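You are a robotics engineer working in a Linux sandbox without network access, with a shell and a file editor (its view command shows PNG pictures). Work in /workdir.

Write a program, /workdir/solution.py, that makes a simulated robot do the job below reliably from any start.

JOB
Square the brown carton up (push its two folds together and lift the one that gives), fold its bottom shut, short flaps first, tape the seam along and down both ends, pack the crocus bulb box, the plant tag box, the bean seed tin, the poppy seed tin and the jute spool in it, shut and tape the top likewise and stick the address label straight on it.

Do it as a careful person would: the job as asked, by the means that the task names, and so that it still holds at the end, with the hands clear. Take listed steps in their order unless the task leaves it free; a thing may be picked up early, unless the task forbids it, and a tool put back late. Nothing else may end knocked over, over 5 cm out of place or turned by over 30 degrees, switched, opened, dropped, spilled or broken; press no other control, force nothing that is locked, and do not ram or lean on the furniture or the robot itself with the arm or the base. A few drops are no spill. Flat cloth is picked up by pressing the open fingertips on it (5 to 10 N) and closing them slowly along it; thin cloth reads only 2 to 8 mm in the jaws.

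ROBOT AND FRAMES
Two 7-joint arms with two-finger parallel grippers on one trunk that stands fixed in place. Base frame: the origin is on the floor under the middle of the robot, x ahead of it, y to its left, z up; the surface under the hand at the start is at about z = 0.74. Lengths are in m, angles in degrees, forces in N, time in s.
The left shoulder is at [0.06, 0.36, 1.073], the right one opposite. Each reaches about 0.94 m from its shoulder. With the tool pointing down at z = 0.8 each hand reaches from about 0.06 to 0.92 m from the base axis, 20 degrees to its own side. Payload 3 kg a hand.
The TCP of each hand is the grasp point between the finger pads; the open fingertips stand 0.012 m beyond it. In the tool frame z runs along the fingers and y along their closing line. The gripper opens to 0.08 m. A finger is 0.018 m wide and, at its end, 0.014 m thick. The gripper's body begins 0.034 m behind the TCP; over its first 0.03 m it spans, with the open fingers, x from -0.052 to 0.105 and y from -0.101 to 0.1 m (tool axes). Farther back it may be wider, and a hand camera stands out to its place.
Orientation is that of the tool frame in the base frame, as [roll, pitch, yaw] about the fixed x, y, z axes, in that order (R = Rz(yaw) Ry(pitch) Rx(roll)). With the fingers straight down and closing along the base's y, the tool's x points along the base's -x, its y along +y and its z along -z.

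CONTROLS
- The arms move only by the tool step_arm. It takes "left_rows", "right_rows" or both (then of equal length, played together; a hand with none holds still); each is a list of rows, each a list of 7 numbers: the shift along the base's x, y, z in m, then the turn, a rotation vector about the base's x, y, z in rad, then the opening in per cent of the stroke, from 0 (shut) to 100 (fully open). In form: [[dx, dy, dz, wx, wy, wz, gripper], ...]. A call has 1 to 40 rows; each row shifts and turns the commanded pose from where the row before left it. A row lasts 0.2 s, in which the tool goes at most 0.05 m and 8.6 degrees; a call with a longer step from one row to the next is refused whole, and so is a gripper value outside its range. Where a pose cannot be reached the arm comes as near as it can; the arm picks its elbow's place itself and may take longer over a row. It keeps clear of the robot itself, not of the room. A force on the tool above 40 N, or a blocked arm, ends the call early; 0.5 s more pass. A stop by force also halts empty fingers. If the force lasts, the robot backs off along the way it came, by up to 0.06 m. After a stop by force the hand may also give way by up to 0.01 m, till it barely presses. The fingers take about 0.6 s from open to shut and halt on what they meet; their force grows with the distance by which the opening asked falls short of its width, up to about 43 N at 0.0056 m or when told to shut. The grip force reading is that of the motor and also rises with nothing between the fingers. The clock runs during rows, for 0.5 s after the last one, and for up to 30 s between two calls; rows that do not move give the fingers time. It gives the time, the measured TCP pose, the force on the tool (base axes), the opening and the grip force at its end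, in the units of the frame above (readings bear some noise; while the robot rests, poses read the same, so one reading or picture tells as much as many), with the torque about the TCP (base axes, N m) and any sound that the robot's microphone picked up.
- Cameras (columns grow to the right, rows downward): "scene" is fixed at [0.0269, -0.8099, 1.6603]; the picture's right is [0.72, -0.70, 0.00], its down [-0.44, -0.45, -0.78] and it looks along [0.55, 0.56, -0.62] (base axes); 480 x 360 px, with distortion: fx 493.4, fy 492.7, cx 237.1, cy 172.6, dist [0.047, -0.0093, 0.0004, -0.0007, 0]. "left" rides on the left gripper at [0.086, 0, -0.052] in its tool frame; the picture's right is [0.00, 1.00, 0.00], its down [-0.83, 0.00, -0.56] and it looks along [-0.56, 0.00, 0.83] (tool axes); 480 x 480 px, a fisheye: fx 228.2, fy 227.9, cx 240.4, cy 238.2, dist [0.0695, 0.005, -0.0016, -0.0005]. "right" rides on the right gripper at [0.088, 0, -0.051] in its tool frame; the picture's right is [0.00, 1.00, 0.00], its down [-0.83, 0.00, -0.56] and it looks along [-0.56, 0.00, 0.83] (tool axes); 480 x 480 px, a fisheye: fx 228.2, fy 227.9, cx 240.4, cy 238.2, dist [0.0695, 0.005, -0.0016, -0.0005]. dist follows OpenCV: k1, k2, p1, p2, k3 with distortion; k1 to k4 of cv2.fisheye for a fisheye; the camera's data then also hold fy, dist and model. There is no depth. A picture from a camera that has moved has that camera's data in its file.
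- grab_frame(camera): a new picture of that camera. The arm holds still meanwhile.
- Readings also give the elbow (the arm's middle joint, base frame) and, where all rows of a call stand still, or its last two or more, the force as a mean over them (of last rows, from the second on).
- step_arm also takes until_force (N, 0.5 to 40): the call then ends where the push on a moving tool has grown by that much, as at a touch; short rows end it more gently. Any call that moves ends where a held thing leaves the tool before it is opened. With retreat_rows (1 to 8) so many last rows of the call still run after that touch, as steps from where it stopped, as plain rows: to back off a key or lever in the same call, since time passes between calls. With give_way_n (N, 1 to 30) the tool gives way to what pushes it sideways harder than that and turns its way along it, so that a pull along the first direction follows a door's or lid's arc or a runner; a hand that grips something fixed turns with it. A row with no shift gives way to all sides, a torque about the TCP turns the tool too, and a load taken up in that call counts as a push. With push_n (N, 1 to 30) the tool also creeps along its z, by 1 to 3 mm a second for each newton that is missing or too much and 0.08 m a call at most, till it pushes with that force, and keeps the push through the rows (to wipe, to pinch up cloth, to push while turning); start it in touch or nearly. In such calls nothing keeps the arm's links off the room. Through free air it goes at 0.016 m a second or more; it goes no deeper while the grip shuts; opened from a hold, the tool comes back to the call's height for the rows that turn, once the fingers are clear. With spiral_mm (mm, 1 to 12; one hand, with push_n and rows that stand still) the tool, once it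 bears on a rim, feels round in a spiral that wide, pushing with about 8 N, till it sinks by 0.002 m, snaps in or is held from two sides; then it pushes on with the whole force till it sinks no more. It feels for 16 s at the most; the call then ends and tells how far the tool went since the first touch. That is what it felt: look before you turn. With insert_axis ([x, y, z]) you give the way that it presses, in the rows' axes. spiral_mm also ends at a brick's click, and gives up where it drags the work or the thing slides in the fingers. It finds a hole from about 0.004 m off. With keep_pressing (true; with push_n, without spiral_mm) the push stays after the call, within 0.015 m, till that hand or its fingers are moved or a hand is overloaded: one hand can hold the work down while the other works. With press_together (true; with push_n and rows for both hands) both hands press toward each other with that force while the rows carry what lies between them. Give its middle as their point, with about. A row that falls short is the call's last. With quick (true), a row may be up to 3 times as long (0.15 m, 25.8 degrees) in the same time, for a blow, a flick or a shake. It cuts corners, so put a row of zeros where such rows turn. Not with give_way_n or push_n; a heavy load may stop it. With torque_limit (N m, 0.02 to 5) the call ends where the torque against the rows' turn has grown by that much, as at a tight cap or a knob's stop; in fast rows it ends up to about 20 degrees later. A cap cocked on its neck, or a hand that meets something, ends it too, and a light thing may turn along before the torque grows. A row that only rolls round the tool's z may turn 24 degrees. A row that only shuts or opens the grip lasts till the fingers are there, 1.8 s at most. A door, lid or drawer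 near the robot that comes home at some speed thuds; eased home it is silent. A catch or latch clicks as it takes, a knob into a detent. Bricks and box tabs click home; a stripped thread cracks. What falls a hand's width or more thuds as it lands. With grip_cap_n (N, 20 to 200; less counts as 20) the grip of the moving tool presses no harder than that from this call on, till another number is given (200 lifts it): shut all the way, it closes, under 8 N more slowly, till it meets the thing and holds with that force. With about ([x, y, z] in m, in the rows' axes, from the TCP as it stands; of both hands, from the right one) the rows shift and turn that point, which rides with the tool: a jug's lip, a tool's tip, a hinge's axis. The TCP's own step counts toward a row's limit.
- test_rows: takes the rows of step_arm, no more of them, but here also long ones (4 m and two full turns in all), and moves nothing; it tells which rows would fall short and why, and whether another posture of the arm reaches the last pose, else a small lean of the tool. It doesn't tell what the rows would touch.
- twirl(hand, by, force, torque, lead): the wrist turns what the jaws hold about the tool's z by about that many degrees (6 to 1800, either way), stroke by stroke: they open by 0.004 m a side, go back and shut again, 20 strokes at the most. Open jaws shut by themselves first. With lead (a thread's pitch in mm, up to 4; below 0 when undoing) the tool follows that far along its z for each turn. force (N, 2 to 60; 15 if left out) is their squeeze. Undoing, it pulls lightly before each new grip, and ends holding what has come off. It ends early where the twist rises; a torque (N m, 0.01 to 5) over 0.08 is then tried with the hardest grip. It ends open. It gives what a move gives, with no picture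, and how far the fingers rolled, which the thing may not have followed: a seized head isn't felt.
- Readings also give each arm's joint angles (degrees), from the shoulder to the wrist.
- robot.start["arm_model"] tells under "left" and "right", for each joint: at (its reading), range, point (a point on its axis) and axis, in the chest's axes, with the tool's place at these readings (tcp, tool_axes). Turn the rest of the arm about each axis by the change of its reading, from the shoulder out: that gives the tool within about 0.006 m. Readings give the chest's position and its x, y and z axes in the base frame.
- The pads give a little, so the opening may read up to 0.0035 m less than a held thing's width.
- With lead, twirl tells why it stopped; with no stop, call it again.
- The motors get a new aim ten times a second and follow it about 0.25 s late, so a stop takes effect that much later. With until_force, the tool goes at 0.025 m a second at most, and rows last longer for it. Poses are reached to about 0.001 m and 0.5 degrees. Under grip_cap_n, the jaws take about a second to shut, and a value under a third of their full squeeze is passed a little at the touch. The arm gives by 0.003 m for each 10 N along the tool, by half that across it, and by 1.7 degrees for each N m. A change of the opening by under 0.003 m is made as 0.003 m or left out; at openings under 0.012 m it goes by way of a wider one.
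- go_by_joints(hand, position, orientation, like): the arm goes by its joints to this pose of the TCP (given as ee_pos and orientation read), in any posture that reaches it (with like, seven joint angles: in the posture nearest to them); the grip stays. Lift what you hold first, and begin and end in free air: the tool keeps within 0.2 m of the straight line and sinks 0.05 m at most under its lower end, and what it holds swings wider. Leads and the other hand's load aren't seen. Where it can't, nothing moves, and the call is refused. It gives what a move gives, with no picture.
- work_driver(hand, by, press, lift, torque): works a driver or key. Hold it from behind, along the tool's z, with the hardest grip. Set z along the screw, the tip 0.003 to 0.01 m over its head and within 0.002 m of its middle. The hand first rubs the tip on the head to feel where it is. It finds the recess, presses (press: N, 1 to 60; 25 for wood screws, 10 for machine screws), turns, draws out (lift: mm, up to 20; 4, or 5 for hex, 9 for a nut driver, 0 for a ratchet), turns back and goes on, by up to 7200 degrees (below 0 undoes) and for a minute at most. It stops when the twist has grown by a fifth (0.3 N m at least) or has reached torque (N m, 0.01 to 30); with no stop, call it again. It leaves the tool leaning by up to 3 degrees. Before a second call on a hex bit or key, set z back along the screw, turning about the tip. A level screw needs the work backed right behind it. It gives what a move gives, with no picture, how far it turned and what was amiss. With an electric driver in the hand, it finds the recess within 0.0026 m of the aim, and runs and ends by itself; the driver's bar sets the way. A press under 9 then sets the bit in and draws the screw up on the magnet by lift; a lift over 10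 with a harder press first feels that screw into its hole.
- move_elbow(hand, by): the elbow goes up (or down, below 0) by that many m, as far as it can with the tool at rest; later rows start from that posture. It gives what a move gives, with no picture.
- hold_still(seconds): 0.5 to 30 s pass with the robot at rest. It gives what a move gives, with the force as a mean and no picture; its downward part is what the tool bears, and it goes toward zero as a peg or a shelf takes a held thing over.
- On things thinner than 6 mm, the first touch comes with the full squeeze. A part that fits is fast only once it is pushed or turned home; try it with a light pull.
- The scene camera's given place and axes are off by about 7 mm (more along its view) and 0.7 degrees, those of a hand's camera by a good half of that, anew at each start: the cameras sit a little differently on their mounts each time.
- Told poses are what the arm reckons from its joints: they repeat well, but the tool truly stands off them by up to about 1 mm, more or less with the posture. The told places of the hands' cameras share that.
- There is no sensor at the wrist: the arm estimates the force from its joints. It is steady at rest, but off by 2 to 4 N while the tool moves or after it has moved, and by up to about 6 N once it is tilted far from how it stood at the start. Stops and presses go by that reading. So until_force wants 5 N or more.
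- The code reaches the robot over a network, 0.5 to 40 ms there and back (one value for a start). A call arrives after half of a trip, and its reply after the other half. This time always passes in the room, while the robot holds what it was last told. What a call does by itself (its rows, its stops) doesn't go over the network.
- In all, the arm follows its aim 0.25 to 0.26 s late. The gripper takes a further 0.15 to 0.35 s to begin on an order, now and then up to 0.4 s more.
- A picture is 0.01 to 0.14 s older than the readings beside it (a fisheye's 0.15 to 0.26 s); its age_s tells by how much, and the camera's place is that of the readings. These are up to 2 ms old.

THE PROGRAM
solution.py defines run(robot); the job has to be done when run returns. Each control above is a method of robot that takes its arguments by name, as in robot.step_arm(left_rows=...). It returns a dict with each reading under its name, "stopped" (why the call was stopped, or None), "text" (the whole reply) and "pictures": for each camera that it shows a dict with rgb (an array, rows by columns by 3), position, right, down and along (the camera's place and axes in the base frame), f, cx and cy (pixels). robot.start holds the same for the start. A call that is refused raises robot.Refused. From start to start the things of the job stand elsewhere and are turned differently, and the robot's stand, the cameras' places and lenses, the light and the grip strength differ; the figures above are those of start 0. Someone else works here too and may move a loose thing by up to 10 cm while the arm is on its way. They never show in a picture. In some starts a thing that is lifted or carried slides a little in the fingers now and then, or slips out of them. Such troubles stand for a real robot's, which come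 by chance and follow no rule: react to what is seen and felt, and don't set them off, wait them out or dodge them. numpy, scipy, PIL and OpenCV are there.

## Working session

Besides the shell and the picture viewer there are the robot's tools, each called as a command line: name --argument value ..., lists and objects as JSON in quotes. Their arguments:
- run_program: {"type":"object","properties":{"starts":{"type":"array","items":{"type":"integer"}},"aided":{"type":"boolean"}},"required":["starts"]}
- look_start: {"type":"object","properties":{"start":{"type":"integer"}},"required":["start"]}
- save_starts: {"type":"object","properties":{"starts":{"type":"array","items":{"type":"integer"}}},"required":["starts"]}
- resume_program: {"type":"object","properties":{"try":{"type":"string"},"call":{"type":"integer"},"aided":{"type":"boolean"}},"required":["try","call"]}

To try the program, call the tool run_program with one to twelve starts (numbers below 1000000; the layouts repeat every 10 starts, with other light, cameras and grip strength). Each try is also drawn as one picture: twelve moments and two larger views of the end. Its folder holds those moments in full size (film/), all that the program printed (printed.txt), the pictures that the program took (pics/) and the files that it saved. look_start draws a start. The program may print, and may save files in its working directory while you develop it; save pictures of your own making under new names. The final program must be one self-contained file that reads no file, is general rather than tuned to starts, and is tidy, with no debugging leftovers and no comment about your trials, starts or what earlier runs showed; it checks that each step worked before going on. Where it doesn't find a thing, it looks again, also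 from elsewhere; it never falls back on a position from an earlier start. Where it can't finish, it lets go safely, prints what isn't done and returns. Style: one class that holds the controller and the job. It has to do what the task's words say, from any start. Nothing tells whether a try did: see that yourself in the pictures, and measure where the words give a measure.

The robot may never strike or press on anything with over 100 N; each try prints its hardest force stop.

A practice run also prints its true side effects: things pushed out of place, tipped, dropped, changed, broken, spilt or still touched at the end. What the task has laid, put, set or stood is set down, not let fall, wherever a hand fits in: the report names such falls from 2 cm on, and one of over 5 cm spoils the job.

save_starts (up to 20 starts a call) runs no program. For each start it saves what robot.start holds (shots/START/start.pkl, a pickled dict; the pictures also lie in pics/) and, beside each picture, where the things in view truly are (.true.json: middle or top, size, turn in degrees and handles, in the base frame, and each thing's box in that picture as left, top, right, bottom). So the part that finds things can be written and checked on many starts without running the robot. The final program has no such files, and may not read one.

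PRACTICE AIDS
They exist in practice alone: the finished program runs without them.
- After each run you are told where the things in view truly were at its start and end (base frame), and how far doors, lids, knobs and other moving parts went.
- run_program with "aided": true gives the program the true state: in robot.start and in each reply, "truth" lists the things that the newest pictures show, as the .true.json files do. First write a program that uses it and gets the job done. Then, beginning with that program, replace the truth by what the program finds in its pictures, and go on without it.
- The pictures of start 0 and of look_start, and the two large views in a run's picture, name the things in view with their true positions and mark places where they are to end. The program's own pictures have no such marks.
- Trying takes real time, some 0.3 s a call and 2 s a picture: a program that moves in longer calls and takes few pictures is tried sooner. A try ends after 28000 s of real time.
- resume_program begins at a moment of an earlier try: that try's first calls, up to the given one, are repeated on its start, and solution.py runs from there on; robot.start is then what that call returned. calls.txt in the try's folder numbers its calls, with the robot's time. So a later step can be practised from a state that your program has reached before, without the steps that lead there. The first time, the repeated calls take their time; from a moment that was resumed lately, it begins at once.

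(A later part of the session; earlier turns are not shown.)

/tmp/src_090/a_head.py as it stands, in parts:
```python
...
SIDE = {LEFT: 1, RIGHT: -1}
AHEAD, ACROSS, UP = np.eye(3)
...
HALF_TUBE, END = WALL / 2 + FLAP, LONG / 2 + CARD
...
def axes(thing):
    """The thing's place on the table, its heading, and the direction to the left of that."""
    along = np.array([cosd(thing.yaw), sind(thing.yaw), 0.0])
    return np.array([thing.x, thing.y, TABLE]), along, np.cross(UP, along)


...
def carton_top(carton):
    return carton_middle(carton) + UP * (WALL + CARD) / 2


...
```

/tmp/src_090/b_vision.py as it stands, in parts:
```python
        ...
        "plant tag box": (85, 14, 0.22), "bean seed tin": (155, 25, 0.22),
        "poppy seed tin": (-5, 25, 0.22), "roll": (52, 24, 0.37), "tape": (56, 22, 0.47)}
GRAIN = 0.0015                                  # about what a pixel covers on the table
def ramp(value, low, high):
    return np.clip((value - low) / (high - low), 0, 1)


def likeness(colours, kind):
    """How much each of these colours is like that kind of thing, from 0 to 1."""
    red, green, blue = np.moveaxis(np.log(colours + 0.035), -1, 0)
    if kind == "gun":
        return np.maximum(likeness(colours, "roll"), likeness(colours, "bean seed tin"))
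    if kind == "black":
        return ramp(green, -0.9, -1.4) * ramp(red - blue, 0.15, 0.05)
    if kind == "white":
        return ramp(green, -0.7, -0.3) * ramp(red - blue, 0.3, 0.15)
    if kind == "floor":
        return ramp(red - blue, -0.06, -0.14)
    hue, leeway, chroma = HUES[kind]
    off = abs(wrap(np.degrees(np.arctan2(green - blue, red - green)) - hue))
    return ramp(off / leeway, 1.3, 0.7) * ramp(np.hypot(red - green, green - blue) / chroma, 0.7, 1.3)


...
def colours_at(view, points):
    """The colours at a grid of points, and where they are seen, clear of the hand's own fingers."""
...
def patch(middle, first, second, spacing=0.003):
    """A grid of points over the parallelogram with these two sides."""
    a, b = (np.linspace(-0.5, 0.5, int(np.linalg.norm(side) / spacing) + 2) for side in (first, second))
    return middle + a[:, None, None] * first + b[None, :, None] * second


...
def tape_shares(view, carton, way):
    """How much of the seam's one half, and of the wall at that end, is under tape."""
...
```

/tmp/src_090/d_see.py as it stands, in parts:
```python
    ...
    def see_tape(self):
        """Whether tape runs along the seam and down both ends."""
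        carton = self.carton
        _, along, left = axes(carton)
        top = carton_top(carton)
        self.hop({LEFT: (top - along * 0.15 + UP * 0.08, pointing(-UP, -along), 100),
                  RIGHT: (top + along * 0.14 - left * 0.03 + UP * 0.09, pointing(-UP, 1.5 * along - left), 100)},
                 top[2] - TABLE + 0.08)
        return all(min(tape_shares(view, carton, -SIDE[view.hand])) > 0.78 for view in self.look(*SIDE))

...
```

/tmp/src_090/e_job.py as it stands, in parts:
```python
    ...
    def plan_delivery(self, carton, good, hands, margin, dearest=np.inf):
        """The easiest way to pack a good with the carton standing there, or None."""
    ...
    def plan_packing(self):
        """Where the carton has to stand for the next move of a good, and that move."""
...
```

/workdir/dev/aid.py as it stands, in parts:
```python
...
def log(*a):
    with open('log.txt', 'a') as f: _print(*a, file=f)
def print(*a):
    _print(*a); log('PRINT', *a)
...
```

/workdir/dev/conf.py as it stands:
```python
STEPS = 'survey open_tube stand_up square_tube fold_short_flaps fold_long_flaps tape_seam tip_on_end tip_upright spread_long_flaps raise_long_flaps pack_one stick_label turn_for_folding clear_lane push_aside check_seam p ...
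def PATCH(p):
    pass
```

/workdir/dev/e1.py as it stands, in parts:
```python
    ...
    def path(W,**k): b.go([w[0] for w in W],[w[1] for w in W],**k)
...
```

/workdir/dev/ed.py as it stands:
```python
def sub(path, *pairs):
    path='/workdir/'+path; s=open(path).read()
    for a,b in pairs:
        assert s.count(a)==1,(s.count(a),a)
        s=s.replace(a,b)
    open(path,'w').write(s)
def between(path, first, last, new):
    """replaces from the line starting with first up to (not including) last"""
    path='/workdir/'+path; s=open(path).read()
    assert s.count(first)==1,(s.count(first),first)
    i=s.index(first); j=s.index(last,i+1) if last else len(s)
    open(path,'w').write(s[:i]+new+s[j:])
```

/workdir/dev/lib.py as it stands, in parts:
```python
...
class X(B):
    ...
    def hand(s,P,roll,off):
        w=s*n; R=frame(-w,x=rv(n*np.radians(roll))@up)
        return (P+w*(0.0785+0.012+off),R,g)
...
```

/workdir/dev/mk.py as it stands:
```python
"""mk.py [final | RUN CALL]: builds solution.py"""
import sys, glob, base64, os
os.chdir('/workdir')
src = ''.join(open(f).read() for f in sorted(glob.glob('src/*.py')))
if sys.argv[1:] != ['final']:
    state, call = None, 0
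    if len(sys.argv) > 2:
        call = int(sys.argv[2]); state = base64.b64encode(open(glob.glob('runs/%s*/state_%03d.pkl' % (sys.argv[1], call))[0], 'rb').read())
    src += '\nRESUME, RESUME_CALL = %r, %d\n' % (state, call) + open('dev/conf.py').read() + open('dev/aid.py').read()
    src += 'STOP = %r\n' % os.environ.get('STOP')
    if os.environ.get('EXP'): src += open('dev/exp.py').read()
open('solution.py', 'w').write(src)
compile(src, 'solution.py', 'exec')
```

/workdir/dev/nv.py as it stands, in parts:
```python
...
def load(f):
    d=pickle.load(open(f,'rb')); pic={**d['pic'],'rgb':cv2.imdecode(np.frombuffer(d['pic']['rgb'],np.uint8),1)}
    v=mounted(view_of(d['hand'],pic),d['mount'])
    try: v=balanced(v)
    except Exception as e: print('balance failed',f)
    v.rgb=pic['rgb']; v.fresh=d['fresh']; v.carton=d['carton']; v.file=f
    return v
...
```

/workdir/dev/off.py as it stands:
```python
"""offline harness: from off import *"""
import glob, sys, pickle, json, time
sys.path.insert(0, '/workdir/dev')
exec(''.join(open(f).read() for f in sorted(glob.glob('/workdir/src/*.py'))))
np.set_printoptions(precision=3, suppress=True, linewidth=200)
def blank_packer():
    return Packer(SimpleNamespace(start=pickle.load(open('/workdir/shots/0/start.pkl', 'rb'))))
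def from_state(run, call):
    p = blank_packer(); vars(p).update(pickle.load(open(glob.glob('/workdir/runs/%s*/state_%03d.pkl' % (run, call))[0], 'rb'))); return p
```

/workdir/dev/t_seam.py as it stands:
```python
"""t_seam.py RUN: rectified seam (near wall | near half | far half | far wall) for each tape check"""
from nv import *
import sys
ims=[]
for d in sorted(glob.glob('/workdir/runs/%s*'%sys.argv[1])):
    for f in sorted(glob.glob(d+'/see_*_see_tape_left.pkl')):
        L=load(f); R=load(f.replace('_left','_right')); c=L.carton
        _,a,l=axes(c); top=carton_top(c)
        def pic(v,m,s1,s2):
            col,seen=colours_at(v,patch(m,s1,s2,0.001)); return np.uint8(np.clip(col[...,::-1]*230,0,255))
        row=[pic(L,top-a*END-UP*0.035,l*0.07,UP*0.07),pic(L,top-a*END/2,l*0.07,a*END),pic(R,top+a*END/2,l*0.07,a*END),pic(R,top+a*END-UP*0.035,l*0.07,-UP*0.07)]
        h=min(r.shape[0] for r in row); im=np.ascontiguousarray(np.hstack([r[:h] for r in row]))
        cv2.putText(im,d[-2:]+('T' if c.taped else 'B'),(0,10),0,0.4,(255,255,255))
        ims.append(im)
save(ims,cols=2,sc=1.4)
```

View /workdir/v/m.png

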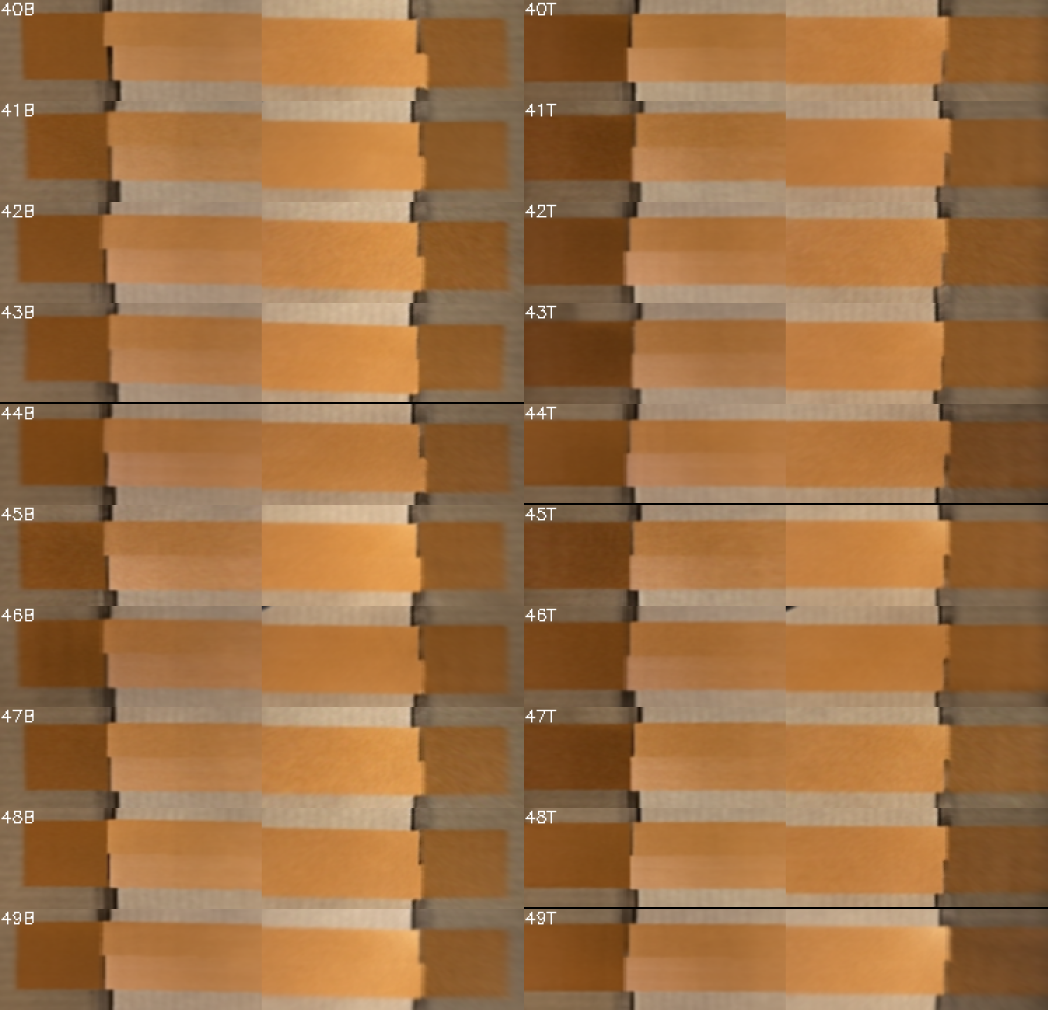

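```bash
cd /workdir/dev && cat > t_seam2.py <<'EOF'
from nv import *
import sys
def chroma(v,P):
    col,seen=colours_at(v,P); r,g,b=np.moveaxis(np.log(col+0.035),-1,0); return r-b
def new_shares(view,carton,way):
    _, along, left = axes(carton)
    top, out = carton_top(carton), along * way
    res=[]
    for middle, side in ((top + out * 0.06, along * 0.09),(top + out * END - UP * 0.025, UP * 0.03)):
        m=np.mean([chroma(view,patch(middle+left*s*0.01,side,left*0.008)).mean(1) for s in (1,-1)],0)
        b=np.mean([chroma(view,patch(middle+left*s*0.036,side,left*0.006)).mean(1) for s in (1,-1)],0)
        res.append('%.2f/%.2f..%.2f'%(np.median(b),(m-b).min(),(m-b).max()))
    return res
for f in sorted(glob.glob('/workdir/runs/0[789]*/see_*_see_tape_left.pkl')):
    L=load(f); R=load(f.replace('_left','_right')); c=L.carton
    print(f[14:17],f[23:25],'T' if c.taped else 'B',np.round(tape_shares(L,c,-1)+tape_shares(R,c,1),2),*new_shares(L,c,-1),*new_shares(R,c,1))
EOF
python3 t_seam2.py | cut -c1-120
```

```text
076 20 B [0.95 1.   1.   0.07] 0.32/0.42..0.63 0.44/0.89..0.95 0.34/0.57..0.70 0.38/0.00..0.37
076 20 B [0.96 1.   1.   0.09] 0.32/0.41..0.63 0.44/0.90..0.95 0.34/0.48..0.70 0.38/0.00..0.43
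076 20 B [0.94 1.   1.   0.07] 0.32/0.39..0.62 0.43/0.91..0.96 0.33/0.55..0.69 0.38/0.00..0.38
076 20 B [0.95 1.   1.   0.07] 0.32/0.29..0.62 0.44/0.91..0.95 0.34/0.51..0.70 0.38/0.00..0.38
076 20 B [0.95 1.   1.   0.07] 0.32/0.46..0.64 0.44/0.92..0.98 0.34/0.53..0.70 0.38/-0.00..0.40
076 20 B [0.97 1.   1.   0.08] 0.32/0.43..0.63 0.44/0.94..0.99 0.35/0.48..0.70 0.39/-0.00..0.39
076 20 B [0.95 1.   1.   0.08] 0.33/0.40..0.63 0.45/0.91..0.99 0.35/0.54..0.70 0.39/0.00..0.39
076 21 B [0.94 1.   1.   1.  ] 0.33/0.10..0.59 0.46/0.92..1.01 0.35/0.66..0.71 0.40/0.70..0.78
076 21 T [0.98 1.   1.   1.  ] 0.32/0.34..0.69 0.47/0.86..1.01 0.38/0.61..0.66 0.40/0.66..0.75
076 25 B [0.92 1.   1.   1.  ] 0.31/0.44..0.59 0.44/0.94..0.99 0.34/0.60..0.69 0.40/0.65..0.75
076 25 T [0.95 1.   1.   1.  ] 0.30/0.41..0.66 0.42/0.89..1.01 0.35/0.59..0.67 0.39/0.66..0.76
076 26 B [0.94 1.   1.   1.  ] 0.31/0.36..0.61 0.44/0.90..0.95 0.37/0.65..0.71 0.39/0.71..0.79
076 26 T [0.96 1.   1.   1.  ] 0.31/0.37..0.67 0.45/0.82..0.97 0.38/0.64..0.69 0.41/0.64..0.75
076 27 B [0.88 1.   1.   1.  ] 0.32/0.32..0.57 0.44/0.88..0.93 0.33/0.63..0.70 0.37/0.64..0.74
076 27 T [0.95 1.   1.   1.  ] 0.31/0.46..0.66 0.47/0.90..1.03 0.37/0.60..0.66 0.39/0.61..0.72
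076 28 B [0.88 1.   1.   1.  ] 0.32/0.39..0.57 0.46/0.88..0.93 0.39/0.65..0.72 0.42/0.72..0.80
076 28 T [0.95 1.   1.   1.  ] 0.33/0.46..0.65 0.46/0.94..1.01 0.41/0.66..0.70 0.49/0.69..0.79
076 29 B [0.9 1.  1.  1. ] 0.33/0.31..0.60 0.46/0.91..0.96 0.31/0.54..0.66 0.35/0.66..0.74
082 20 B [0.96 0.89 1.   1.  ] 0.33/0.44..0.64 0.47/0.02..1.12 0.34/0.57..0.70 0.38/0.72..0.80
086 30 B [0.95 1.   1.   1.  ] 0.32/0.36..0.63 0.46/0.97..1.03 0.34/0.69..0.76 0.38/0.69..0.79
086 30 T [0.98 1.   1.   1.  ] 0.31/0.32..0.69 0.47/0.90..1.11 0.38/0.66..0.70 0.41/0.67..0.78
086 31 B [0.91 1.   1.   1.  ] 0.32/0.30..0.58 0.44/0.86..0.94 0.36/0.65..0.70 0.39/0.66..0.77
086 31 T [0.96 1.   1.   1.  ] 0.32/0.33..0.66 0.47/0.82..0.97 0.37/0.62..0.68 0.40/0.64..0.75
086 32 B [0.89 0.18 1.   1.  ] 0.29/0.27..0.58 0.43/-0.03..0.90 0.34/0.66..0.73 0.39/0.67..0.78
086 32 B [0.89 0.17 1.   1.  ] 0.29/0.29..0.59 0.42/-0.04..0.88 0.35/0.67..0.74 0.39/0.70..0.78
086 32 B [0.89 0.17 1.   1.  ] 0.29/0.28..0.60 0.42/-0.02..0.90 0.34/0.65..0.71 0.38/0.67..0.75
086 32 B [0.89 0.77 1.   1.  ] 0.30/0.24..0.58 0.43/-0.02..0.96 0.36/0.66..0.72 0.38/0.69..0.79
086 33 B [0.41 0.   1.   1.  ] 0.31/-0.08..0.63 0.45/-0.02..-0.00 0.35/0.55..0.68 0.39/0.72..0.79
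086 33 B [0.92 1.   1.   1.  ] 0.32/0.38..0.60 0.45/0.91..0.96 0.35/0.60..0.69 0.38/0.72..0.79
086 33 T [0.96 1.   1.   1.  ] 0.31/0.33..0.66 0.46/0.89..1.02 0.37/0.55..0.67 0.40/0.68..0.77
086 34 B [0.91 1.   1.   1.  ] 0.32/0.34..0.60 0.45/0.94..1.01 0.37/0.67..0.74 0.38/0.72..0.79
086 34 T [0.96 1.   1.   1.  ] 0.31/0.30..0.68 0.45/0.90..1.05 0.38/0.66..0.69 0.41/0.66..0.74
086 35 B [0.96 1.   1.   1.  ] 0.33/0.27..0.64 0.49/1.09..1.17 0.35/0.63..0.69 0.39/0.70..0.79
086 36 B [0.98 1.   1.   1.  ] 0.33/0.27..0.62 0.46/0.96..1.02 0.37/0.66..0.74 0.39/0.73..0.78
086 36 T [0.98 1.   1.   1.  ] 0.32/0.29..0.67 0.46/0.85..1.02 0.37/0.65..0.69 0.41/0.64..0.73
086 37 B [0.93 1.   1.   1.  ] 0.32/0.43..0.60 0.44/0.89..0.93 0.34/0.60..0.69 0.37/0.69..0.76
086 38 B [0.85 1.   1.   1.  ] 0.31/0.33..0.57 0.45/0.89..0.95 0.36/0.63..0.68 0.38/0.71..0.77
086 38 T [0.92 1.   1.   1.  ] 0.32/0.48..0.63 0.47/0.86..0.98 0.39/0.62..0.67 0.43/0.69..0.78
086 39 B [0.95 1.   0.98 1.  ] 0.34/0.52..0.62 0.47/0.94..1.01 0.30/0.39..0.66 0.36/0.64..0.73
086 39 T [0.97 1.   0.99 1.  ] 0.34/0.51..0.67 0.46/0.88..0.98 0.34/0.29..0.65 0.43/0.56..0.66
087 20 B [0.97 1.   1.   0.35] 0.33/0.40..0.64 0.44/0.89..0.95 0.34/0.60..0.70 0.38/-0.00..0.86
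087 20 B [0.97 1.   1.   0.34] 0.33/0.43..0.64 0.46/0.93..1.01 0.34/0.54..0.69 0.38/-0.00..0.83
087 20 B [0.96 1.   1.   0.38] 0.34/0.34..0.62 0.46/0.91..0.99 0.34/0.64..0.68 0.37/-0.00..0.85
087 20 B [0.95 1.   1.   1.  ] 0.34/0.38..0.61 0.46/0.93..0.99 0.35/0.60..0.69 0.37/0.71..0.79
088 20 B [0.94 1.   1.   1.  ] 0.32/0.44..0.64 0.47/0.94..1.05 0.35/0.51..0.70 0.39/0.70..0.79
088 20 B [0.96 1.   1.   1.  ] 0.33/0.42..0.64 0.46/0.92..0.96 0.34/0.63..0.69 0.38/0.73..0.80
088 20 B [0.95 1.   1.   1.  ] 0.33/0.41..0.64 0.45/0.90..0.95 0.34/0.53..0.69 0.37/0.71..0.80
088 20 B [0.95 1.   1.   1.  ] 0.33/0.42..0.62 0.45/0.98..1.05 0.34/0.45..0.70 0.40/0.68..0.79
089 20 B [0.94 1.   1.   1.  ] 0.33/0.39..0.63 0.44/0.91..0.94 0.34/0.49..0.70 0.38/0.73..0.80
089 20 B [0.96 1.   1.   1.  ] 0.32/0.31..0.63 0.43/0.91..0.98 0.34/0.60..0.69 0.38/0.71..0.79
089 20 B [0.96 1.   1.   1.  ] 0.33/0.41..0.64 0.46/0.93..0.99 0.34/0.50..0.68 0.37/0.71..0.77
090 40 B [0.95 1.   1.   1.  ] 0.32/0.32..0.59 0.44/0.88..0.91 0.35/0.53..0.70 0.40/0.65..0.75
090 40 T [0.98 1.   1.   1.  ] 0.32/0.34..0.68 0.47/0.91..1.03 0.38/0.57..0.69 0.42/0.66..0.74
090 41 B [0.93 1.   1.   1.  ] 0.30/0.18..0.62 0.43/0.89..0.94 0.33/0.66..0.73 0.37/0.68..0.76
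090 41 T [0.95 1.   1.   1.  ] 0.30/0.30..0.69 0.47/0.80..1.04 0.36/0.60..0.68 0.39/0.65..0.75
090 42 B [0.87 1.   1.   1.  ] 0.30/0.37..0.60 0.41/0.89..0.93 0.34/0.63..0.70 0.38/0.75..0.82
090 42 T [0.92 1.   1.   1.  ] 0.30/0.48..0.66 0.45/0.87..0.96 0.37/0.60..0.65 0.39/0.71..0.82
090 43 B [0.89 1.   1.   1.  ] 0.31/0.36..0.59 0.45/0.90..0.93 0.33/0.59..0.72 0.37/0.70..0.78
090 43 T [0.93 1.   1.   1.  ] 0.30/0.31..0.64 0.45/0.80..0.99 0.37/0.58..0.66 0.39/0.67..0.75
090 44 B [0.87 1.   1.   1.  ] 0.32/0.27..0.59 0.46/1.00..1.06 0.35/0.66..0.74 0.39/0.68..0.77
090 44 T [0.92 1.   1.   1.  ] 0.32/0.43..0.65 0.43/0.92..1.01 0.37/0.65..0.69 0.44/0.56..0.72
090 45 B [0.89 1.   1.   1.  ] 0.32/0.36..0.58 0.44/0.93..0.99 0.34/0.53..0.69 0.40/0.67..0.77
090 45 T [0.95 1.   1.   1.  ] 0.31/0.23..0.67 0.45/0.81..0.98 0.36/0.61..0.68 0.39/0.67..0.79
090 46 B [0.92 1.   1.   1.  ] 0.32/0.43..0.59 0.47/0.96..1.04 0.38/0.70..0.78 0.42/0.73..0.83
090 46 T [0.96 1.   1.   1.  ] 0.32/0.52..0.68 0.46/0.93..1.04 0.39/0.70..0.75 0.44/0.72..0.82
090 47 B [0.93 1.   1.   1.  ] 0.32/0.14..0.59 0.46/0.89..0.95 0.34/0.64..0.69 0.38/0.64..0.76
090 47 T [0.96 1.   1.   1.  ] 0.31/0.12..0.67 0.48/0.85..1.01 0.37/0.61..0.67 0.40/0.59..0.72
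090 48 B [0.92 1.   1.   1.  ] 0.32/0.02..0.59 0.46/0.90..0.94 0.35/0.63..0.72 0.38/0.66..0.74
090 48 T [0.94 1.   1.   1.  ] 0.32/0.29..0.64 0.44/0.90..0.97 0.38/0.60..0.68 0.44/0.55..0.68
090 49 B [0.93 1.   1.   1.  ] 0.31/0.52..0.61 0.45/0.91..0.96 0.29/0.57..0.66 0.34/0.68..0.76
090 49 T [0.96 1.   1.   1.  ] 0.32/0.54..0.66 0.45/0.91..1.01 0.33/0.53..0.63 0.38/0.55..0.69
```

```bash
cd /workdir/dev && cat > t_seam3.py <<'EOF'
from nv import *
import sys
def sh(view,carton,way,lo,hi):
    _, along, left = axes(carton)
    top, out = carton_top(carton), along * way
    res=[]
    for middle, side in ((top + out * 0.057, along * 0.09),(top + out * END - UP * 0.025, UP * 0.03)):
        col,seen=colours_at(view,patch(middle,side,left*0.014)); r,g,b=np.moveaxis(np.log(col+0.035),-1,0)
        res.append((ramp(r-b,lo,hi)*seen).mean())
    return res
good=[];bad=[]
for f in sorted(glob.glob('/workdir/runs/0[789]*/see_*_see_tape_left.pkl')):
    L=load(f); R=load(f.replace('_left','_right')); c=L.carton
    old=tape_shares(L,c,-1)+tape_shares(R,c,1); new=sh(L,c,-1,0.55,0.65)+sh(R,c,1,0.55,0.65)
    (good if min(old)>0.8 else bad).append(np.round(new,2))
    if min(old)<=0.8 or min(new)<0.97: print(f[14:17],f[23:25],np.round(old,2),np.round(new,2))
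print(np.min(good,0))
EOF
python3 t_seam3.py | cut -c1-120
```

```text
076 20 [0.95 1.   1.   0.07] [1.   1.   1.   0.08]
076 20 [0.96 1.   1.   0.09] [1.   1.   1.   0.08]
076 20 [0.94 1.   1.   0.07] [1.   1.   1.   0.08]
076 20 [0.95 1.   1.   0.07] [1.   1.   1.   0.08]
076 20 [0.95 1.   1.   0.07] [1.   1.   1.   0.08]
076 20 [0.97 1.   1.   0.08] [1.   1.   1.   0.08]
076 20 [0.95 1.   1.   0.08] [1.   1.   1.   0.08]
082 20 [0.96 0.89 1.   1.  ] [1.   0.92 1.   1.  ]
086 32 [0.89 0.18 1.   1.  ] [1.   0.17 1.   1.  ]
086 32 [0.89 0.17 1.   1.  ] [1.   0.17 1.   1.  ]
086 32 [0.89 0.17 1.   1.  ] [1.   0.17 1.   1.  ]
086 32 [0.89 0.77 1.   1.  ] [1.   0.75 1.   1.  ]
086 33 [0.41 0.   1.   1.  ] [0.45 0.   1.   1.  ]
087 20 [0.97 1.   1.   0.35] [1.   1.   1.   0.34]
087 20 [0.97 1.   1.   0.34] [1.   1.   1.   0.33]
087 20 [0.96 1.   1.   0.38] [1.   1.   1.   0.41]
[1.   0.92 1.   1.  ]
```

```bash
cd /workdir && python3 - <<'EOF'
import sys; sys.path.insert(0,'/workdir/dev')
from ed import *
sub('src/b_vision.py',('"roll": (52, 24, 0.37), "tape": (56, 22, 0.47)}','"roll": (52, 24, 0.37)}'),
 ('''    if kind == "floor":
''','''    if kind == "tape":
        return ramp(red - blue, 0.55, 0.65)
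    if kind == "floor":
'''),('top + out * 0.06, along * 0.09','top + out * 0.057, along * 0.09'))
sub('src/d_see.py',('> 0.78 for','> 0.88 for'))
EOF
for d in runs/090*; do echo -n "${d: -2}: "; grep -E '^(GOOD|STEP (tip_up|raise_long|turn_for))|shift_carton.*t[0-9]+ .*' $d/log.txt | awk '/^GOOD/{printf "%s%s ", substr($2,1,3), ($(NF-1)=="None"?"(f)":"")} /^STEP/{printf "|%s| ",substr($2,1,4)} /shift_carton/{n++; if(n%6==1) printf "S "}'; echo; done
```

```text
40: |rais| |tip_| cro pla bea jut pop(f) pop |turn| S |rais| 
41: pop(f) |rais| |tip_| cro pla bea jut pop |turn| S |rais| 
42: jut(f) |rais| |tip_| cro pla pla bea jut pop |turn| S |rais| 
43: jut(f) |rais| |tip_| cro pla bea bea jut pop |turn| S |rais| 
44: cro(f) jut(f) |rais| |tip_| cro pla bea jut pop |turn| S |rais| 
45: pla(f) |rais| |tip_| cro pla bea jut pop(f) pop |turn| S |rais| 
46: cro(f) jut(f) |rais| |tip_| cro pla bea jut pop |turn| S |rais| 
47: jut(f) |rais| |tip_| cro pla bea jut pop |turn| S |rais| 
48: jut(f) |rais| |tip_| cro pla jut pop bea(f) bea(f) bea |turn| S |rais| 
49: |rais| |tip_| pla bea jut pop cro(f) cro(f) cro cro |turn| S |rais| 
```

```bash
cd /workdir && cat dev/plan.py; cat dev/off.py | head -30; cat dev/b.sh
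```

```text
from off import *
from lay import things
import re,glob
def setup(k):
    T={**things(k+10),**things(k)}; p=blank_packer(); p.table_edge=0.558 if k==8 else 0.515
    p.goods={n:SimpleNamespace(name=n,x=T[n]['centre'][0],y=T[n]['centre'][1],yaw=float(T[n]['yaw']),size=GOODS[n],axis=None if n.endswith('box') else 2) for n in GOODS}
    st=pickle.load(open(sorted(glob.glob('/workdir/runs/07[03]_start*%d/state_0*.pkl'%k))[1],'rb')); p.gun=st['gun']; p.carton=st['carton']; p.label=st['label']
    p.choose_place(); return p
def sim(p):
    out=[]
    for i in range(5):
        plan=p.plan_clearing()
        if not plan: break
        n=plan.good.name; p.goods[n]=plan.rest; out.append('%s:%s(%.0f)~(%.2f,%.2f)'%(n[:4],plan.hand[0],plan.cost,plan.rest.x,plan.rest.y))
    out.append('|')
    p.carton=p.open_carton()
    for i in range(14):
        if not p.goods: break
        try: stand,planner,plan=p.plan_packing()
        except RuntimeError as e: out.append('FAIL '+str(e)); break
        if stand is not p.carton: p.carton=stand; out.append('[y%.2f]'%stand.y); continue
        n=plan.good.name
        if plan.spot: p.spots[plan.spot].append(p.goods.pop(n)); out.append('%s:%s>%s'%(n[:4],plan.hand[0],plan.spot))
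        else: p.goods[n]=plan.rest; out.append('%s:%s(%.0f)~(%.2f,%.2f)'%(n[:4],plan.hand[0],plan.cost,plan.rest.x,plan.rest.y))
    p.carton=altered(p.open_carton(),**dict.fromkeys(FLAPS,90.0)); out.append('push %.2f'%p.room_for_label())
    return ' '.join(out)
if __name__=='__main__':
    for k in range(10):
        p=setup(k); t=time.time(); r=sim(p); print(k,'gun(%.2f,%.2f)'%(p.gun.x,p.gun.y),r,'%.0fs'%(time.time()-t))
    p=setup(0); n='poppy seed tin'
    for yaw in (0,40,90,130):
        p.goods[n]=g=altered(p.goods[n],x=0.768,y=0.2,yaw=yaw,axis=0,size=(0.028,0.044,0.044)); p.goods={n:g}
        pl=p.plan_fetching(p.open_carton(),g,SIDE,0.012)
        print(pl and (pl.taking[0],pl.taking[1][:,0],pl.laying[0],pl.laying[1][:,0],pl.rest.x,pl.rest.y))
"""offline harness: from off import *"""
import glob, sys, pickle, json, time
sys.path.insert(0, '/workdir/dev')
exec(''.join(open(f).read() for f in sorted(glob.glob('/workdir/src/*.py'))))
np.set_printoptions(precision=3, suppress=True, linewidth=200)
def blank_packer():
    return Packer(SimpleNamespace(start=pickle.load(open('/workdir/shots/0/start.pkl', 'rb'))))
def from_state(run, call):
    p = blank_packer(); vars(p).update(pickle.load(open(glob.glob('/workdir/runs/%s*/state_%03d.pkl' % (run, call))[0], 'rb'))); return p
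#!/bin/bash
# b.sh RUN: digest of a batch
for r in /workdir/runs/${1}_*; do echo "== $(basename $r) $(grep -c ^STEP $r/log.txt) steps; last: $(grep ^STEP $r/log.txt | tail -1); $(tail -1 $r/log.txt | cut -c1-100)"; grep -E '^(MISHAP|EXC|PRINT Not)|NONE|RES |TILT|FLIPPED|ODD|Error|failed' $r/log.txt | cut -c1-${W:-150} | head -${N:-6}; done
```

```bash
cd /workdir && (cd dev && timeout 280 python3 plan.py | head -10 | cut -c1-220) && python3 - <<'EOF'
import sys; sys.path.insert(0,'/workdir/dev')
from ed import *
between('src/e_job.py','        goods = sorted(self.goods.values(), key=lambda good: -good.size[0] * good.size[1])','        raise RuntimeError("no hand can get at the " + " or the ".join(self.goods))',
'''        for margin, good in itertools.product((0.012, 0.004, 0), self.goods.values()):
            awkward = not self.plan_delivery(home, good, SIDE, 0.012)
            planners = [self.plan_delivery] + [self.plan_fetching] * awkward
            for dearest, stand, planner in itertools.product((7, 30), stands, planners):
                if plan := planner(stand, good, SIDE, margin, dearest):
                    return stand, planner, plan
''')
EOF
grep -n -A20 'def plan_packing' src/e_job.py; cat dev/ed.py
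```

```text
634:    def plan_packing(self):
635-        """Where the carton has to stand for the next move of a good, and that move."""
636-        carton, home = self.carton, self.open_carton()
637-        hits = relief(self.surroundings(), 0.008)
638-        stands = [altered(carton, x=home.x, y=home.y + aside, yaw=home.yaw)
639-                  for aside in (0, 0.04, -0.05, 0.09, -0.1, 0.14, -0.15, 0.2, 0.25)]
640-        stands = [carton] + [stand for stand in stands if not any(
641-            hits(self.footprint(blend(carton, stand, share), (-0.115, -0.08), (0.115, 0.08)))
642-            for share in (0.4, 0.7, 1))]
643-        for margin, good in itertools.product((0.012, 0.004, 0), self.goods.values()):
644-            awkward = not self.plan_delivery(home, good, SIDE, 0.012)
645-            planners = [self.plan_delivery] + [self.plan_fetching] * awkward
646-            for dearest, stand, planner in itertools.product((7, 30), stands, planners):
647-                if plan := planner(stand, good, SIDE, margin, dearest):
648-                    return stand, planner, plan
649-        raise RuntimeError("no hand can get at the " + " or the ".join(self.goods))
650-
651-    def move_good(self, planner, plan):
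652-        """Takes a close look at a good, plans its move anew, and carries it out."""
653-        hand, name = plan.hand, plan.good.name
654-        other = LEFT if hand == RIGHT else RIGHT
def sub(path, *pairs):
    path='/workdir/'+path; s=open(path).read()
    for a,b in pairs:
        assert s.count(a)==1,(s.count(a),a)
        s=s.replace(a,b)
    open(path,'w').write(s)
def between(path, first, last, new):
    """replaces from the line starting with first up to (not including) last"""
    path='/workdir/'+path; s=open(path).read()
    assert s.count(first)==1,(s.count(first),first)
    i=s.index(first); j=s.index(last,i+1) if last else len(s)
    open(path,'w').write(s[:i]+new+s[j:])Traceback (most recent call last):
  File "/workdir/dev/plan.py", line 29, in <module>
    p=setup(k); t=time.time(); r=sim(p); print(k,'gun(%.2f,%.2f)'%(p.gun.x,p.gun.y),r,'%.0fs'%(time.time()-t))
  File "/workdir/dev/plan.py", line 8, in setup
    p.choose_place(); return p
    ~~~~~~~~~~~~~~^^
  File "<string>", line 1030, in choose_place
  File "<string>", line 1016, in clearest
  File "<string>", line 1008, in surroundings
  File "<string>", line 239, in gun_parts
AttributeError: 'types.SimpleNamespace' object has no attribute 'flipped'
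```

```bash
cd /workdir/dev && cat > plan2.py <<'EOF'
from off import *
import re
def sim(p):
    out=[]
    for i in range(18):
        if not p.goods: break
        try: stand,planner,plan=p.plan_packing()
        except RuntimeError as e: out.append('FAIL '+str(e)); break
        if stand is not p.carton: p.carton=stand; out.append('[y%.2f]'%stand.y); continue
        n=plan.good.name
        if plan.spot: p.spots[plan.spot].append(p.goods.pop(n)); out.append('%s:%s%.0f>%s'%(n[:3],plan.hand[0],plan.cost,plan.spot[0]))
        else: p.goods[n]=plan.rest; out.append('%s:%s%.0f~'%(n[:3],plan.hand[0],plan.cost))
    return ' '.join(out)
for d in sorted(glob.glob('/workdir/runs/%s*'%sys.argv[1])):
    m=re.search(r'STEP pack_one call (\d+)',open(d+'/log.txt').read())
    if not m: continue
    p=from_state(d.split('/')[-1],int(m[1])); t=time.time(); r=sim(p); print(d[-2:],r,'%.0fs'%(time.time()-t),flush=True)
EOF
timeout 280 python3 plan2.py 090 & timeout 280 python3 plan2.py 086 > /tmp/p86; wait; cat /tmp/p86
```

```text
40 cro:l0>l pla:l2>l bea:l0>n pop:l7~ pop:l0>f jut:l0>r 0s
41 cro:l0>l pla:l0>l bea:l0>n pop:r0>f jut:l2>r 0s
42 cro:l0>l pla:l0>l bea:l2>n pop:l0>f jut:r0>r 0s
43 cro:l0>l pla:l0>l bea:l0>n pop:l0>f jut:r0>r 0s
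44 cro:l0>l pla:l0>l bea:l0>n pop:l0>f jut:r0>r 0s
45 cro:l3>l pla:r0>l bea:l0>n pop:l0~ pop:r3>f jut:l2>r 1s
46 cro:r0>r pla:l0>r bea:l0>n pop:l2>f jut:r0>l 0s
47 cro:l3>l pla:l0>l bea:l0>n pop:l0>f jut:r0>r 0s
48 cro:l0>l pla:l2>l bea:l5~ bea:l0>n pop:l0~ pop:r3>f jut:l0>r 4s
49 cro:l5~ cro:l0>l pla:l0>l bea:l0>n pop:l0>f jut:l0>r 0s
30 cro:l0>l pla:l2>l bea:l0>n pop:l7~ pop:l0>f jut:l0>r 0s
31 cro:l0>l pla:l0>l bea:l0>n pop:r0>f jut:l2>r 0s
32 cro:l0>l pla:l0>l bea:l2>n pop:l0>f jut:r0>r 0s
33 cro:l0>l pla:l0>l bea:l0>n pop:l0>f jut:r0>r 0s
34 cro:l0>l pla:l0>l bea:l0>n pop:l0>f jut:r0>r 0s
35 cro:l3>l pla:r0>l bea:l2~ bea:l0>n pop:l0~ pop:r3>f [y-0.16] jut:l2>r 1s
36 cro:r0>r pla:l0>r bea:l0>n pop:l2>f jut:r0>l 0s
37 cro:l3>l pla:l0>l bea:l0>n pop:l0>f jut:r0>r 0s
38 cro:l0>l pla:l2>l bea:l5~ bea:l0>n pop:l0~ pop:r3>f jut:l0>r 4s
39 cro:l5~ cro:l0>l pla:l0>l bea:l0>n pop:l0>f jut:l0>r 0s
```

```bash
cd /workdir; grep -nE '^(STEP|MISHAP|SEE [0-9]+ gun)' runs/086_start37/log.txt | sed -n '/call 3[5-9][0-9]/,$p' | cut -c1-170 | head -24; ls runs/086_start37/state_4*
```

```text
391:STEP fold_long_flaps call 350
400:STEP tape_seam call 359
404:SEE 363 gun  (0.730,-0.518,8) m0.89 err 1,-0,1 0s
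414:MISHAP a move ended early (stopped in row 11 (right hand): the held thing left the tool; the comm [('tape_seam', 1295)]
416:STEP recover call 373
428:SEE 388 gun  (0.792,-0.646,80) m0.77 err 5,-0,1 2s
430:STEP tidy_gun call 388
433:SEE 391 gun  (0.786,-0.644,80) m0.86 err -1,1,1 0s
441:MISHAP a move ended early (stopped in row 7 (right hand): the held thing left the tool; the comma [('tidy_gun', 1251), ('put_down', 861)]
443:STEP recover call 398
455:SEE 413 gun  (0.837,-0.683,97) m0.75 no truth 2s
457:STEP tidy_gun call 413
460:MISHAP a move ended early (out of reach) [('tidy_gun', 1248), ('reach_for_gun', 1204)]
462:STEP recover call 415
474:SEE 430 gun  (0.837,-0.683,97) m0.75 no truth 2s
476:STEP tidy_gun call 430
479:MISHAP a move ended early (out of reach) [('tidy_gun', 1248), ('reach_for_gun', 1204)]
481:STEP recover call 432
493:SEE 447 gun  (0.837,-0.683,97) m0.75 no truth 2s
495:STEP tidy_gun call 447
498:MISHAP a move ended early (out of reach) [('tidy_gun', 1248), ('reach_for_gun', 1204)]
500:STEP recover call 449
512:SEE 464 gun  (0.837,-0.682,97) m0.74 no truth 2s
514:STEP tidy_gun call 464
runs/086_start37/state_413.pkl
runs/086_start37/state_415.pkl
runs/086_start37/state_430.pkl
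runs/086_start37/state_432.pkl
runs/086_start37/state_447.pkl
runs/086_start37/state_449.pkl
runs/086_start37/state_464.pkl
runs/086_start37/state_466.pkl
runs/086_start37/state_482.pkl
runs/086_start37/state_484.pkl
runs/086_start37/state_499.pkl
```

```bash
cd /workdir && python3 dev/mk.py 086_start37 413 && sed -n 405,442p runs/086_start37/log.txt | cut -c1-230 | sed 's/ j\[[^]]*\]//g'
```

```text
  364 reach_for_gun:1207 t831 r [730,-519,830] F[0,-1,0] w79.9/0 
SEE 365 fitted gun m0.95 d1 0s
  366 reach_for_gun:1212 t832 r [727,-519,811] F[0,0,0] w56.0/0 
  367 approach:790 t835 r [726,-519,770] F[0,0,0] w56.0/0 
  368 take_gun:1219 t836 r [726,-519,771] F[0,0,0] w27.0/0 
  369 take_gun:1220 t837 r [738,-518,772] F[-1,0,1] w27.0/0 
  370 take:795 t838 r [738,-518,772] F[0,1,1] w22.1/23 
  372 tape_seam:1294 t840 r [737,-517,811] F[1,0,-5] w22.0/23 
  373 tape_seam:1295 t843 r [732,-494,1048] F[-1,0,-1] w0.0/19 !! ['heard: thud', 'stopped in row 11 (right hand): the held thing left the tool; the commanded pose is now the measured one']
MISHAP a move ended early (stopped in row 11 (right hand): the held thing left the tool; the comm [('tape_seam', 1295)]
PRINT tape seam: a move ended early (stopped in row 11 (right hand): the held thing left the tool; the commanded pose is now the measured one)
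STEP recover call 373
  375 withdraw:870 t844 r [732,-494,1048] F[-1,0,-1] w0.0/18 
  376 withdraw:874 t845 r [732,-494,1048] F[-1,0,-1] w23.9/0 
  377 withdraw:875 t846 r [730,-501,1087] F[0,0,-1] w23.9/0 
  378 withdraw:876 t847 r [730,-501,1087] F[0,0,-1] w23.9/0 
  379 withdraw:874 t848 l [553,-120,864] F[0,2,6] w79.9/0 
  380 withdraw:875 t849 l [540,-116,897] F[0,0,0] w79.9/0 
  381 withdraw:876 t851 l [539,-116,1049] F[1,1,0] w79.9/0 
  382 see_carton:936 t852 l [540,-116,1049] F[1,1,1] w79.9/0 | r [730,-501,1087] F[0,0,-1] w23.9/0 
  383 see_carton:939 t856 l [639,-23,1129] F[0,1,-1] w79.9/0 | r [638,-262,1131] F[0,0,0] w79.7/0 
SEE 385 carton (0.635,-0.141,-15) upT sh91 f[37, 89, 38, 89] m0.90 err -1,-0,0,-0,-0,0,1,2 DOUBT 12s
  386 look_out:892 t872 l [621,60,1080] F[0,-2,0] w79.9/0 | r [620,-341,1080] F[-1,0,0] w79.7/0 
SEE 388 gun  (0.792,-0.646,80) m0.77 err 5,-0,1 2s
SEE 388 feeder  (0.936,-0.279,7) m0.91 err 1,2,1 0s
STEP tidy_gun call 388
  389 tidy_gun:1237 t876 l [640,220,1060] F[2,2,-1] w79.9/0 
  390 reach_for_gun:1204 t879 r [791,-646,939] F[0,1,-2] w79.7/0 
SEE 391 gun  (0.786,-0.644,80) m0.86 err -1,1,1 0s
  392 reach_for_gun:1207 t880 r [785,-644,830] F[0,0,-2] w79.7/0 
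SEE 393 fitted gun m0.91 d1 0s
  394 reach_for_gun:1212 t882 r [785,-648,810] F[0,1,0] w55.6/0 
  395 approach:790 t884 r [785,-648,772] F[0,0,-1] w55.6/0 
  396 take:795 t885 r [785,-648,771] F[2,0,0] w22.0/23 
  397 put_down:860 t886 r [785,-648,800] F[0,2,-4] w22.0/23 
  398 put_down:861 t888 r [779,-637,979] F[-1,0,0] w0.0/19 !! ['stopped in row 7 (right hand): the held thing left the tool; the commanded pose is now the measured one']
MISHAP a move ended early (stopped in row 7 (right hand): the held thing left the tool; the comma [('tidy_gun', 1251), ('put_down', 861)]
PRINT tidy gun: a move ended early (stopped in row 7 (right hand): the held thing left the tool; the commanded pose is now the measured one)
```

resume_program --try "086_start37" --call 413 --aided true

```text
start 37: the program ran to its end; ended at 1181 s after 138 calls; force stops 0; side effects: none; picture: runs/091_start37/film.png
truly, at the start (base frame, m): brown carton middle [0.621, -0.095, 0.742], turned -82.0 degrees; crocus bulb box middle [0.827, 0.226, 0.76], turned -88.0 degrees; brown carton inside top [0.577, -0.101, 0.818], turned -82.0 degrees; plant tag box middle [0.606, 0.366, 0.752], turned 104.0 degrees; bean seed tin middle [0.665, 0.198, 0.756], turned -24.0 degrees; poppy seed tin middle [0.735, 0.117, 0.754], turned -90.0 degrees; jute spool middle [0.892, -0.154, 0.76], turned 35.0 degrees; address label middle [0.935, -0.281, 0.815], turned -84.0 degrees; brown carton back wall middle [0.642, -0.243, 0.751], turned to 178.0 degrees (shut 90.0, open 0.0); brown carton back bottom flap middle [0.554, -0.255, 0.751], turned to 0.0 degrees (shut 90.0, open 0.0); brown carton back top flap middle [0.73, -0.231, 0.751], turned to 0.0 degrees (shut 90.0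, open 0.0); brown carton front bottom flap middle [0.533, -0.107, 0.742], turned to 0.0 degrees (shut 90.0, open 0.0); brown carton left wall middle [0.616, -0.06, 0.748], turned to 2.0 degrees (shut 90.0, open 0.0); brown carton front top flap middle [0.709, -0.083, 0.742], turned to 0.0 degrees (shut 90.0, open 0.0); brown carton left bottom flap middle [0.532, -0.072, 0.748], turned to 0.0 degrees (shut 90.0, open 0.0); brown carton left top flap middle [0.7, -0.048, 0.748], turned to 0.0 degrees (shut 90.0, open 0.0)
truly, at the end (base frame, m): brown carton middle [0.627, -0.161, 0.792], turned 165.0 degrees; address label middle [0.644, -0.084, 0.845], turned -106.0 degrees; brown carton back top flap middle [0.655, -0.049, 0.843], turned to 90.3 degrees (shut 90.0, open 0.0); brown carton front top flap middle [0.637, -0.124, 0.843], turned to 90.2 degrees (shut 90.0, open 0.0); brown carton right top flap middle [0.575, -0.066, 0.839], turned to 90.0 degrees (shut 90.0, open 0.0); brown carton left top flap middle [0.717, -0.107, 0.839], turned to 90.0 degrees (shut 90.0, open 0.0); brown carton back wall middle [0.665, -0.012, 0.792], turned to 91.2 degrees (shut 90.0, open 0.0); brown carton right wall middle [0.538, -0.057, 0.792], turned to 88.8 degrees (shut 90.0, open 0.0); brown carton left wall middle [0.754, -0.116, 0.792], turned to 88.8 degrees (shut 90.0, open 0.0); green tape gun middle [0.758, -0.497, 0.769], turned 7.0 degrees; label feeder middle [0.961, -0.278, 0.777], turned -84.0 degrees; carton leaflet middle [1.002, 0.156, 0.873], turned -91.0 degrees
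truly, parts that move: brown carton back wall turns from 90 (shut) to 0 (open) degrees: 178 at the start, 48.2 to 178 on the way, 91.2 at the end; brown carton back bottom flap turns from 90 (shut) to 0 (open) degrees: 0 at the start, -61.4 to 90.3 on the way, 90 at the end; brown carton back top flap turns from 90 (shut) to 0 (open) degrees: 0 at the start, -70.4 to 90.3 on the way, 90.3 at the end; brown carton front bottom flap turns from 90 (shut) to 0 (open) degrees: 0 at the start, -61.7 to 90.4 on the way, 90 at the end; brown carton left wall turns from 90 (shut) to 0 (open) degrees: 2 at the start, 2 to 131.8 on the way, 88.8 at the end; brown carton front top flap turns from 90 (shut) to 0 (open) degrees: 0 at the start, -76.1 to 90.3 on the way, 90.2 at the end; brown carton left bottom flap turns from 90 (shut) to 0 (open) degrees: 0 at the start, 0 to 150.9 on the way, 89.7 at the end; brown carton left top flap turns from 90 (shut) to 0 (open) degrees: 0 at the start, 0 to 146.1 on the way, 90 at the end
```

```bash
cd /workdir && sed -n 1,60p runs/091_start37/log.txt | cut -c1-170 | sed 's/ j\[[^]]*\]//g'; grep -E '^(STEP|MISHAP|PRINT|END)' runs/091_start37/log.txt | cut -c1-120 | tr '\n' ';'
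```

```text
STEP drag_gun call 413
  414 drag_gun:1296 t922 l [640,220,1061] F[1,0,1] w79.9/0 | r [839,-707,940] F[-1,1,-2] w79.9/0 
SEE 415 gun  (0.830,-0.684,96) m0.85 err -3,-1,0 0s
  416 drag_gun:1299 t924 r [832,-709,821] F[0,1,0] w52.0/0 
  417 approach:834 t926 r [832,-709,772] F[-1,0,-1] w52.0/0 
  418 take:839 t928 r [832,-710,775] F[-3,1,3] w28.4/18 
  419 drag_gun:1303 t931 r [779,-626,776] F[0,0,2] w27.2/18 
  420 drag_gun:1304 t933 r [779,-624,774] F[0,1,-1] w52.0/0 
  421 drag_gun:1305 t934 r [779,-625,821] F[0,0,-1] w52.0/0 
  422 drag_gun:1306 t936 r [779,-624,961] F[-1,1,-1] w79.9/0 
SEE 423 gun  (0.781,-0.600,97) m0.86 err -0,-1,-0 0s
STEP tidy_gun call 423
  424 tidy_gun:1322 t937 l [639,220,1061] F[1,0,0] w79.9/0 
  425 reach_for_gun:1242 t939 r [781,-601,941] F[0,0,-1] w79.9/0 
SEE 426 gun  (0.780,-0.599,97) m0.81 err -1,0,-0 0s
  427 reach_for_gun:1245 t941 r [780,-599,831] F[0,0,1] w79.9/0 
SEE 428 fitted gun m0.94 d1 0s
  429 reach_for_gun:1250 t942 r [780,-604,811] F[0,1,0] w58.5/0 
  430 approach:834 t944 r [780,-604,771] F[0,-1,0] w55.4/0 
  431 take:839 t946 r [780,-604,771] F[0,0,0] w22.0/23 
  432 put_down:904 t947 r [781,-604,802] F[-1,0,-6] w22.0/23 
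  433 put_down:905 t951 r [722,-520,811] F[0,0,-4] w22.0/22 
  434 put_down:906 t954 r [722,-520,772] F[0,1,-3] w22.0/23 
  435 put_down:907 t955 r [723,-520,772] F[0,0,0] w34.0/0 
  436 put_down:909 t957 r [723,-520,980] F[-1,0,-1] w34.0/0 
SEE 437 gun  (0.728,-0.519,8) m0.85 err 2,-1,1 0s
STEP tape_seam call 437
  438 tape_seam:1428 t960 l [549,-117,940] F[-1,-2,-1] w79.9/0 
  439 tape_seam:1429 t964 l [549,-119,859] F[-2,2,15] w78.7/0 
  440 reach_for_gun:1242 t966 r [727,-519,940] F[-1,0,0] w79.9/0 
SEE 441 gun  (0.728,-0.519,8) m0.88 err 2,-1,1 0s
  442 reach_for_gun:1245 t967 r [728,-519,830] F[0,1,0] w79.9/0 
SEE 443 fitted gun m0.94 d1 0s
  444 reach_for_gun:1250 t968 r [724,-520,812] F[-1,0,0] w56.0/0 
  445 approach:834 t970 r [724,-520,771] F[-1,0,-1] w56.0/0 
  446 take_gun:1257 t972 r [724,-520,770] F[-1,0,-1] w27.0/0 
  447 take_gun:1258 t973 r [735,-518,771] F[0,0,0] w27.0/0 
  448 take:839 t974 r [735,-518,772] F[0,1,2] w22.1/23 
SEE 449 gun_in_hand [ 0.812 -0.008] 0s
  450 bring_gun:1362 t975 r [734,-518,810] F[0,0,-5] w22.0/23 
  451 bring_gun:1363 t983 r [822,-197,1061] F[-3,2,-8] w22.0/23 
SEE 452 gun_in_hand [10.477 -0.009] 0s
  453 run_gun:1388 t985 r [813,-194,967] F[-2,2,-8] w22.0/22 
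  454 run_gun:1390 t986 r [804,-191,967] F[-2,2,-8] w22.0/23 
  455 press:1381 t988 r [788,-187,967] F[3,1,-8] w22.1/23 !! ['heard: rip']
  456 press:1381 t988 r [785,-186,968] F[4,1,-8] w22.3/23 
  457 press:1381 t989 r [782,-186,967] F[3,1,-8] w22.7/23 
  458 run_gun:1393 t992 r [781,-186,1013] F[2,1,-7] w22.9/23 !! ['heard: rip']
  459 run_gun:1394 t996 r [711,-165,1027] F[0,2,-2] w22.1/23 !! ['heard: rip']
  460 press:1381 t997 r [709,-164,1027] F[0,2,0] w22.3/23 
  461 run_gun:1399 t999 r [645,-148,1027] F[-1,1,1] w22.3/23 !! ['heard: rip, rip']
  462 run_gun:1400 t1001 l [549,-118,891] F[0,-1,-2] w79.9/0 
  463 run_gun:1401 t1002 l [588,26,910] F[2,-1,-1] w79.9/0 
  464 hold_aside:1344 t1006 l [651,-80,880] F[0,1,0] w72.0/0 
  465 hold_aside:1345 t1008 l [651,-79,859] F[-4,4,16] w72.0/0 
  466 press:1381 t1009 r [645,-148,1027] F[-2,1,1] w22.3/23 
  467 run_gun:1405 t1012 r [558,-124,1022] F[-1,2,0] w22.3/22 !! ['heard: rip, rip']
  468 press:1381 t1012 r [558,-124,1022] F[-2,2,-1] w22.3/23 
  469 press:1381 t1013 r [558,-123,1022] F[-3,1,2] w22.3/23 
  470 run_gun:1405 t1016 r [462,-97,1013] F[0,2,0] w22.5/23 !! ['heard: rip, rip']
STEP drag_gun call 413;STEP tidy_gun call 423;STEP tape_seam call 437;STEP check_seam call 502;STEP push_aside call 505;STEP stick_label call 512;STEP press_label call 535;END 551;
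```

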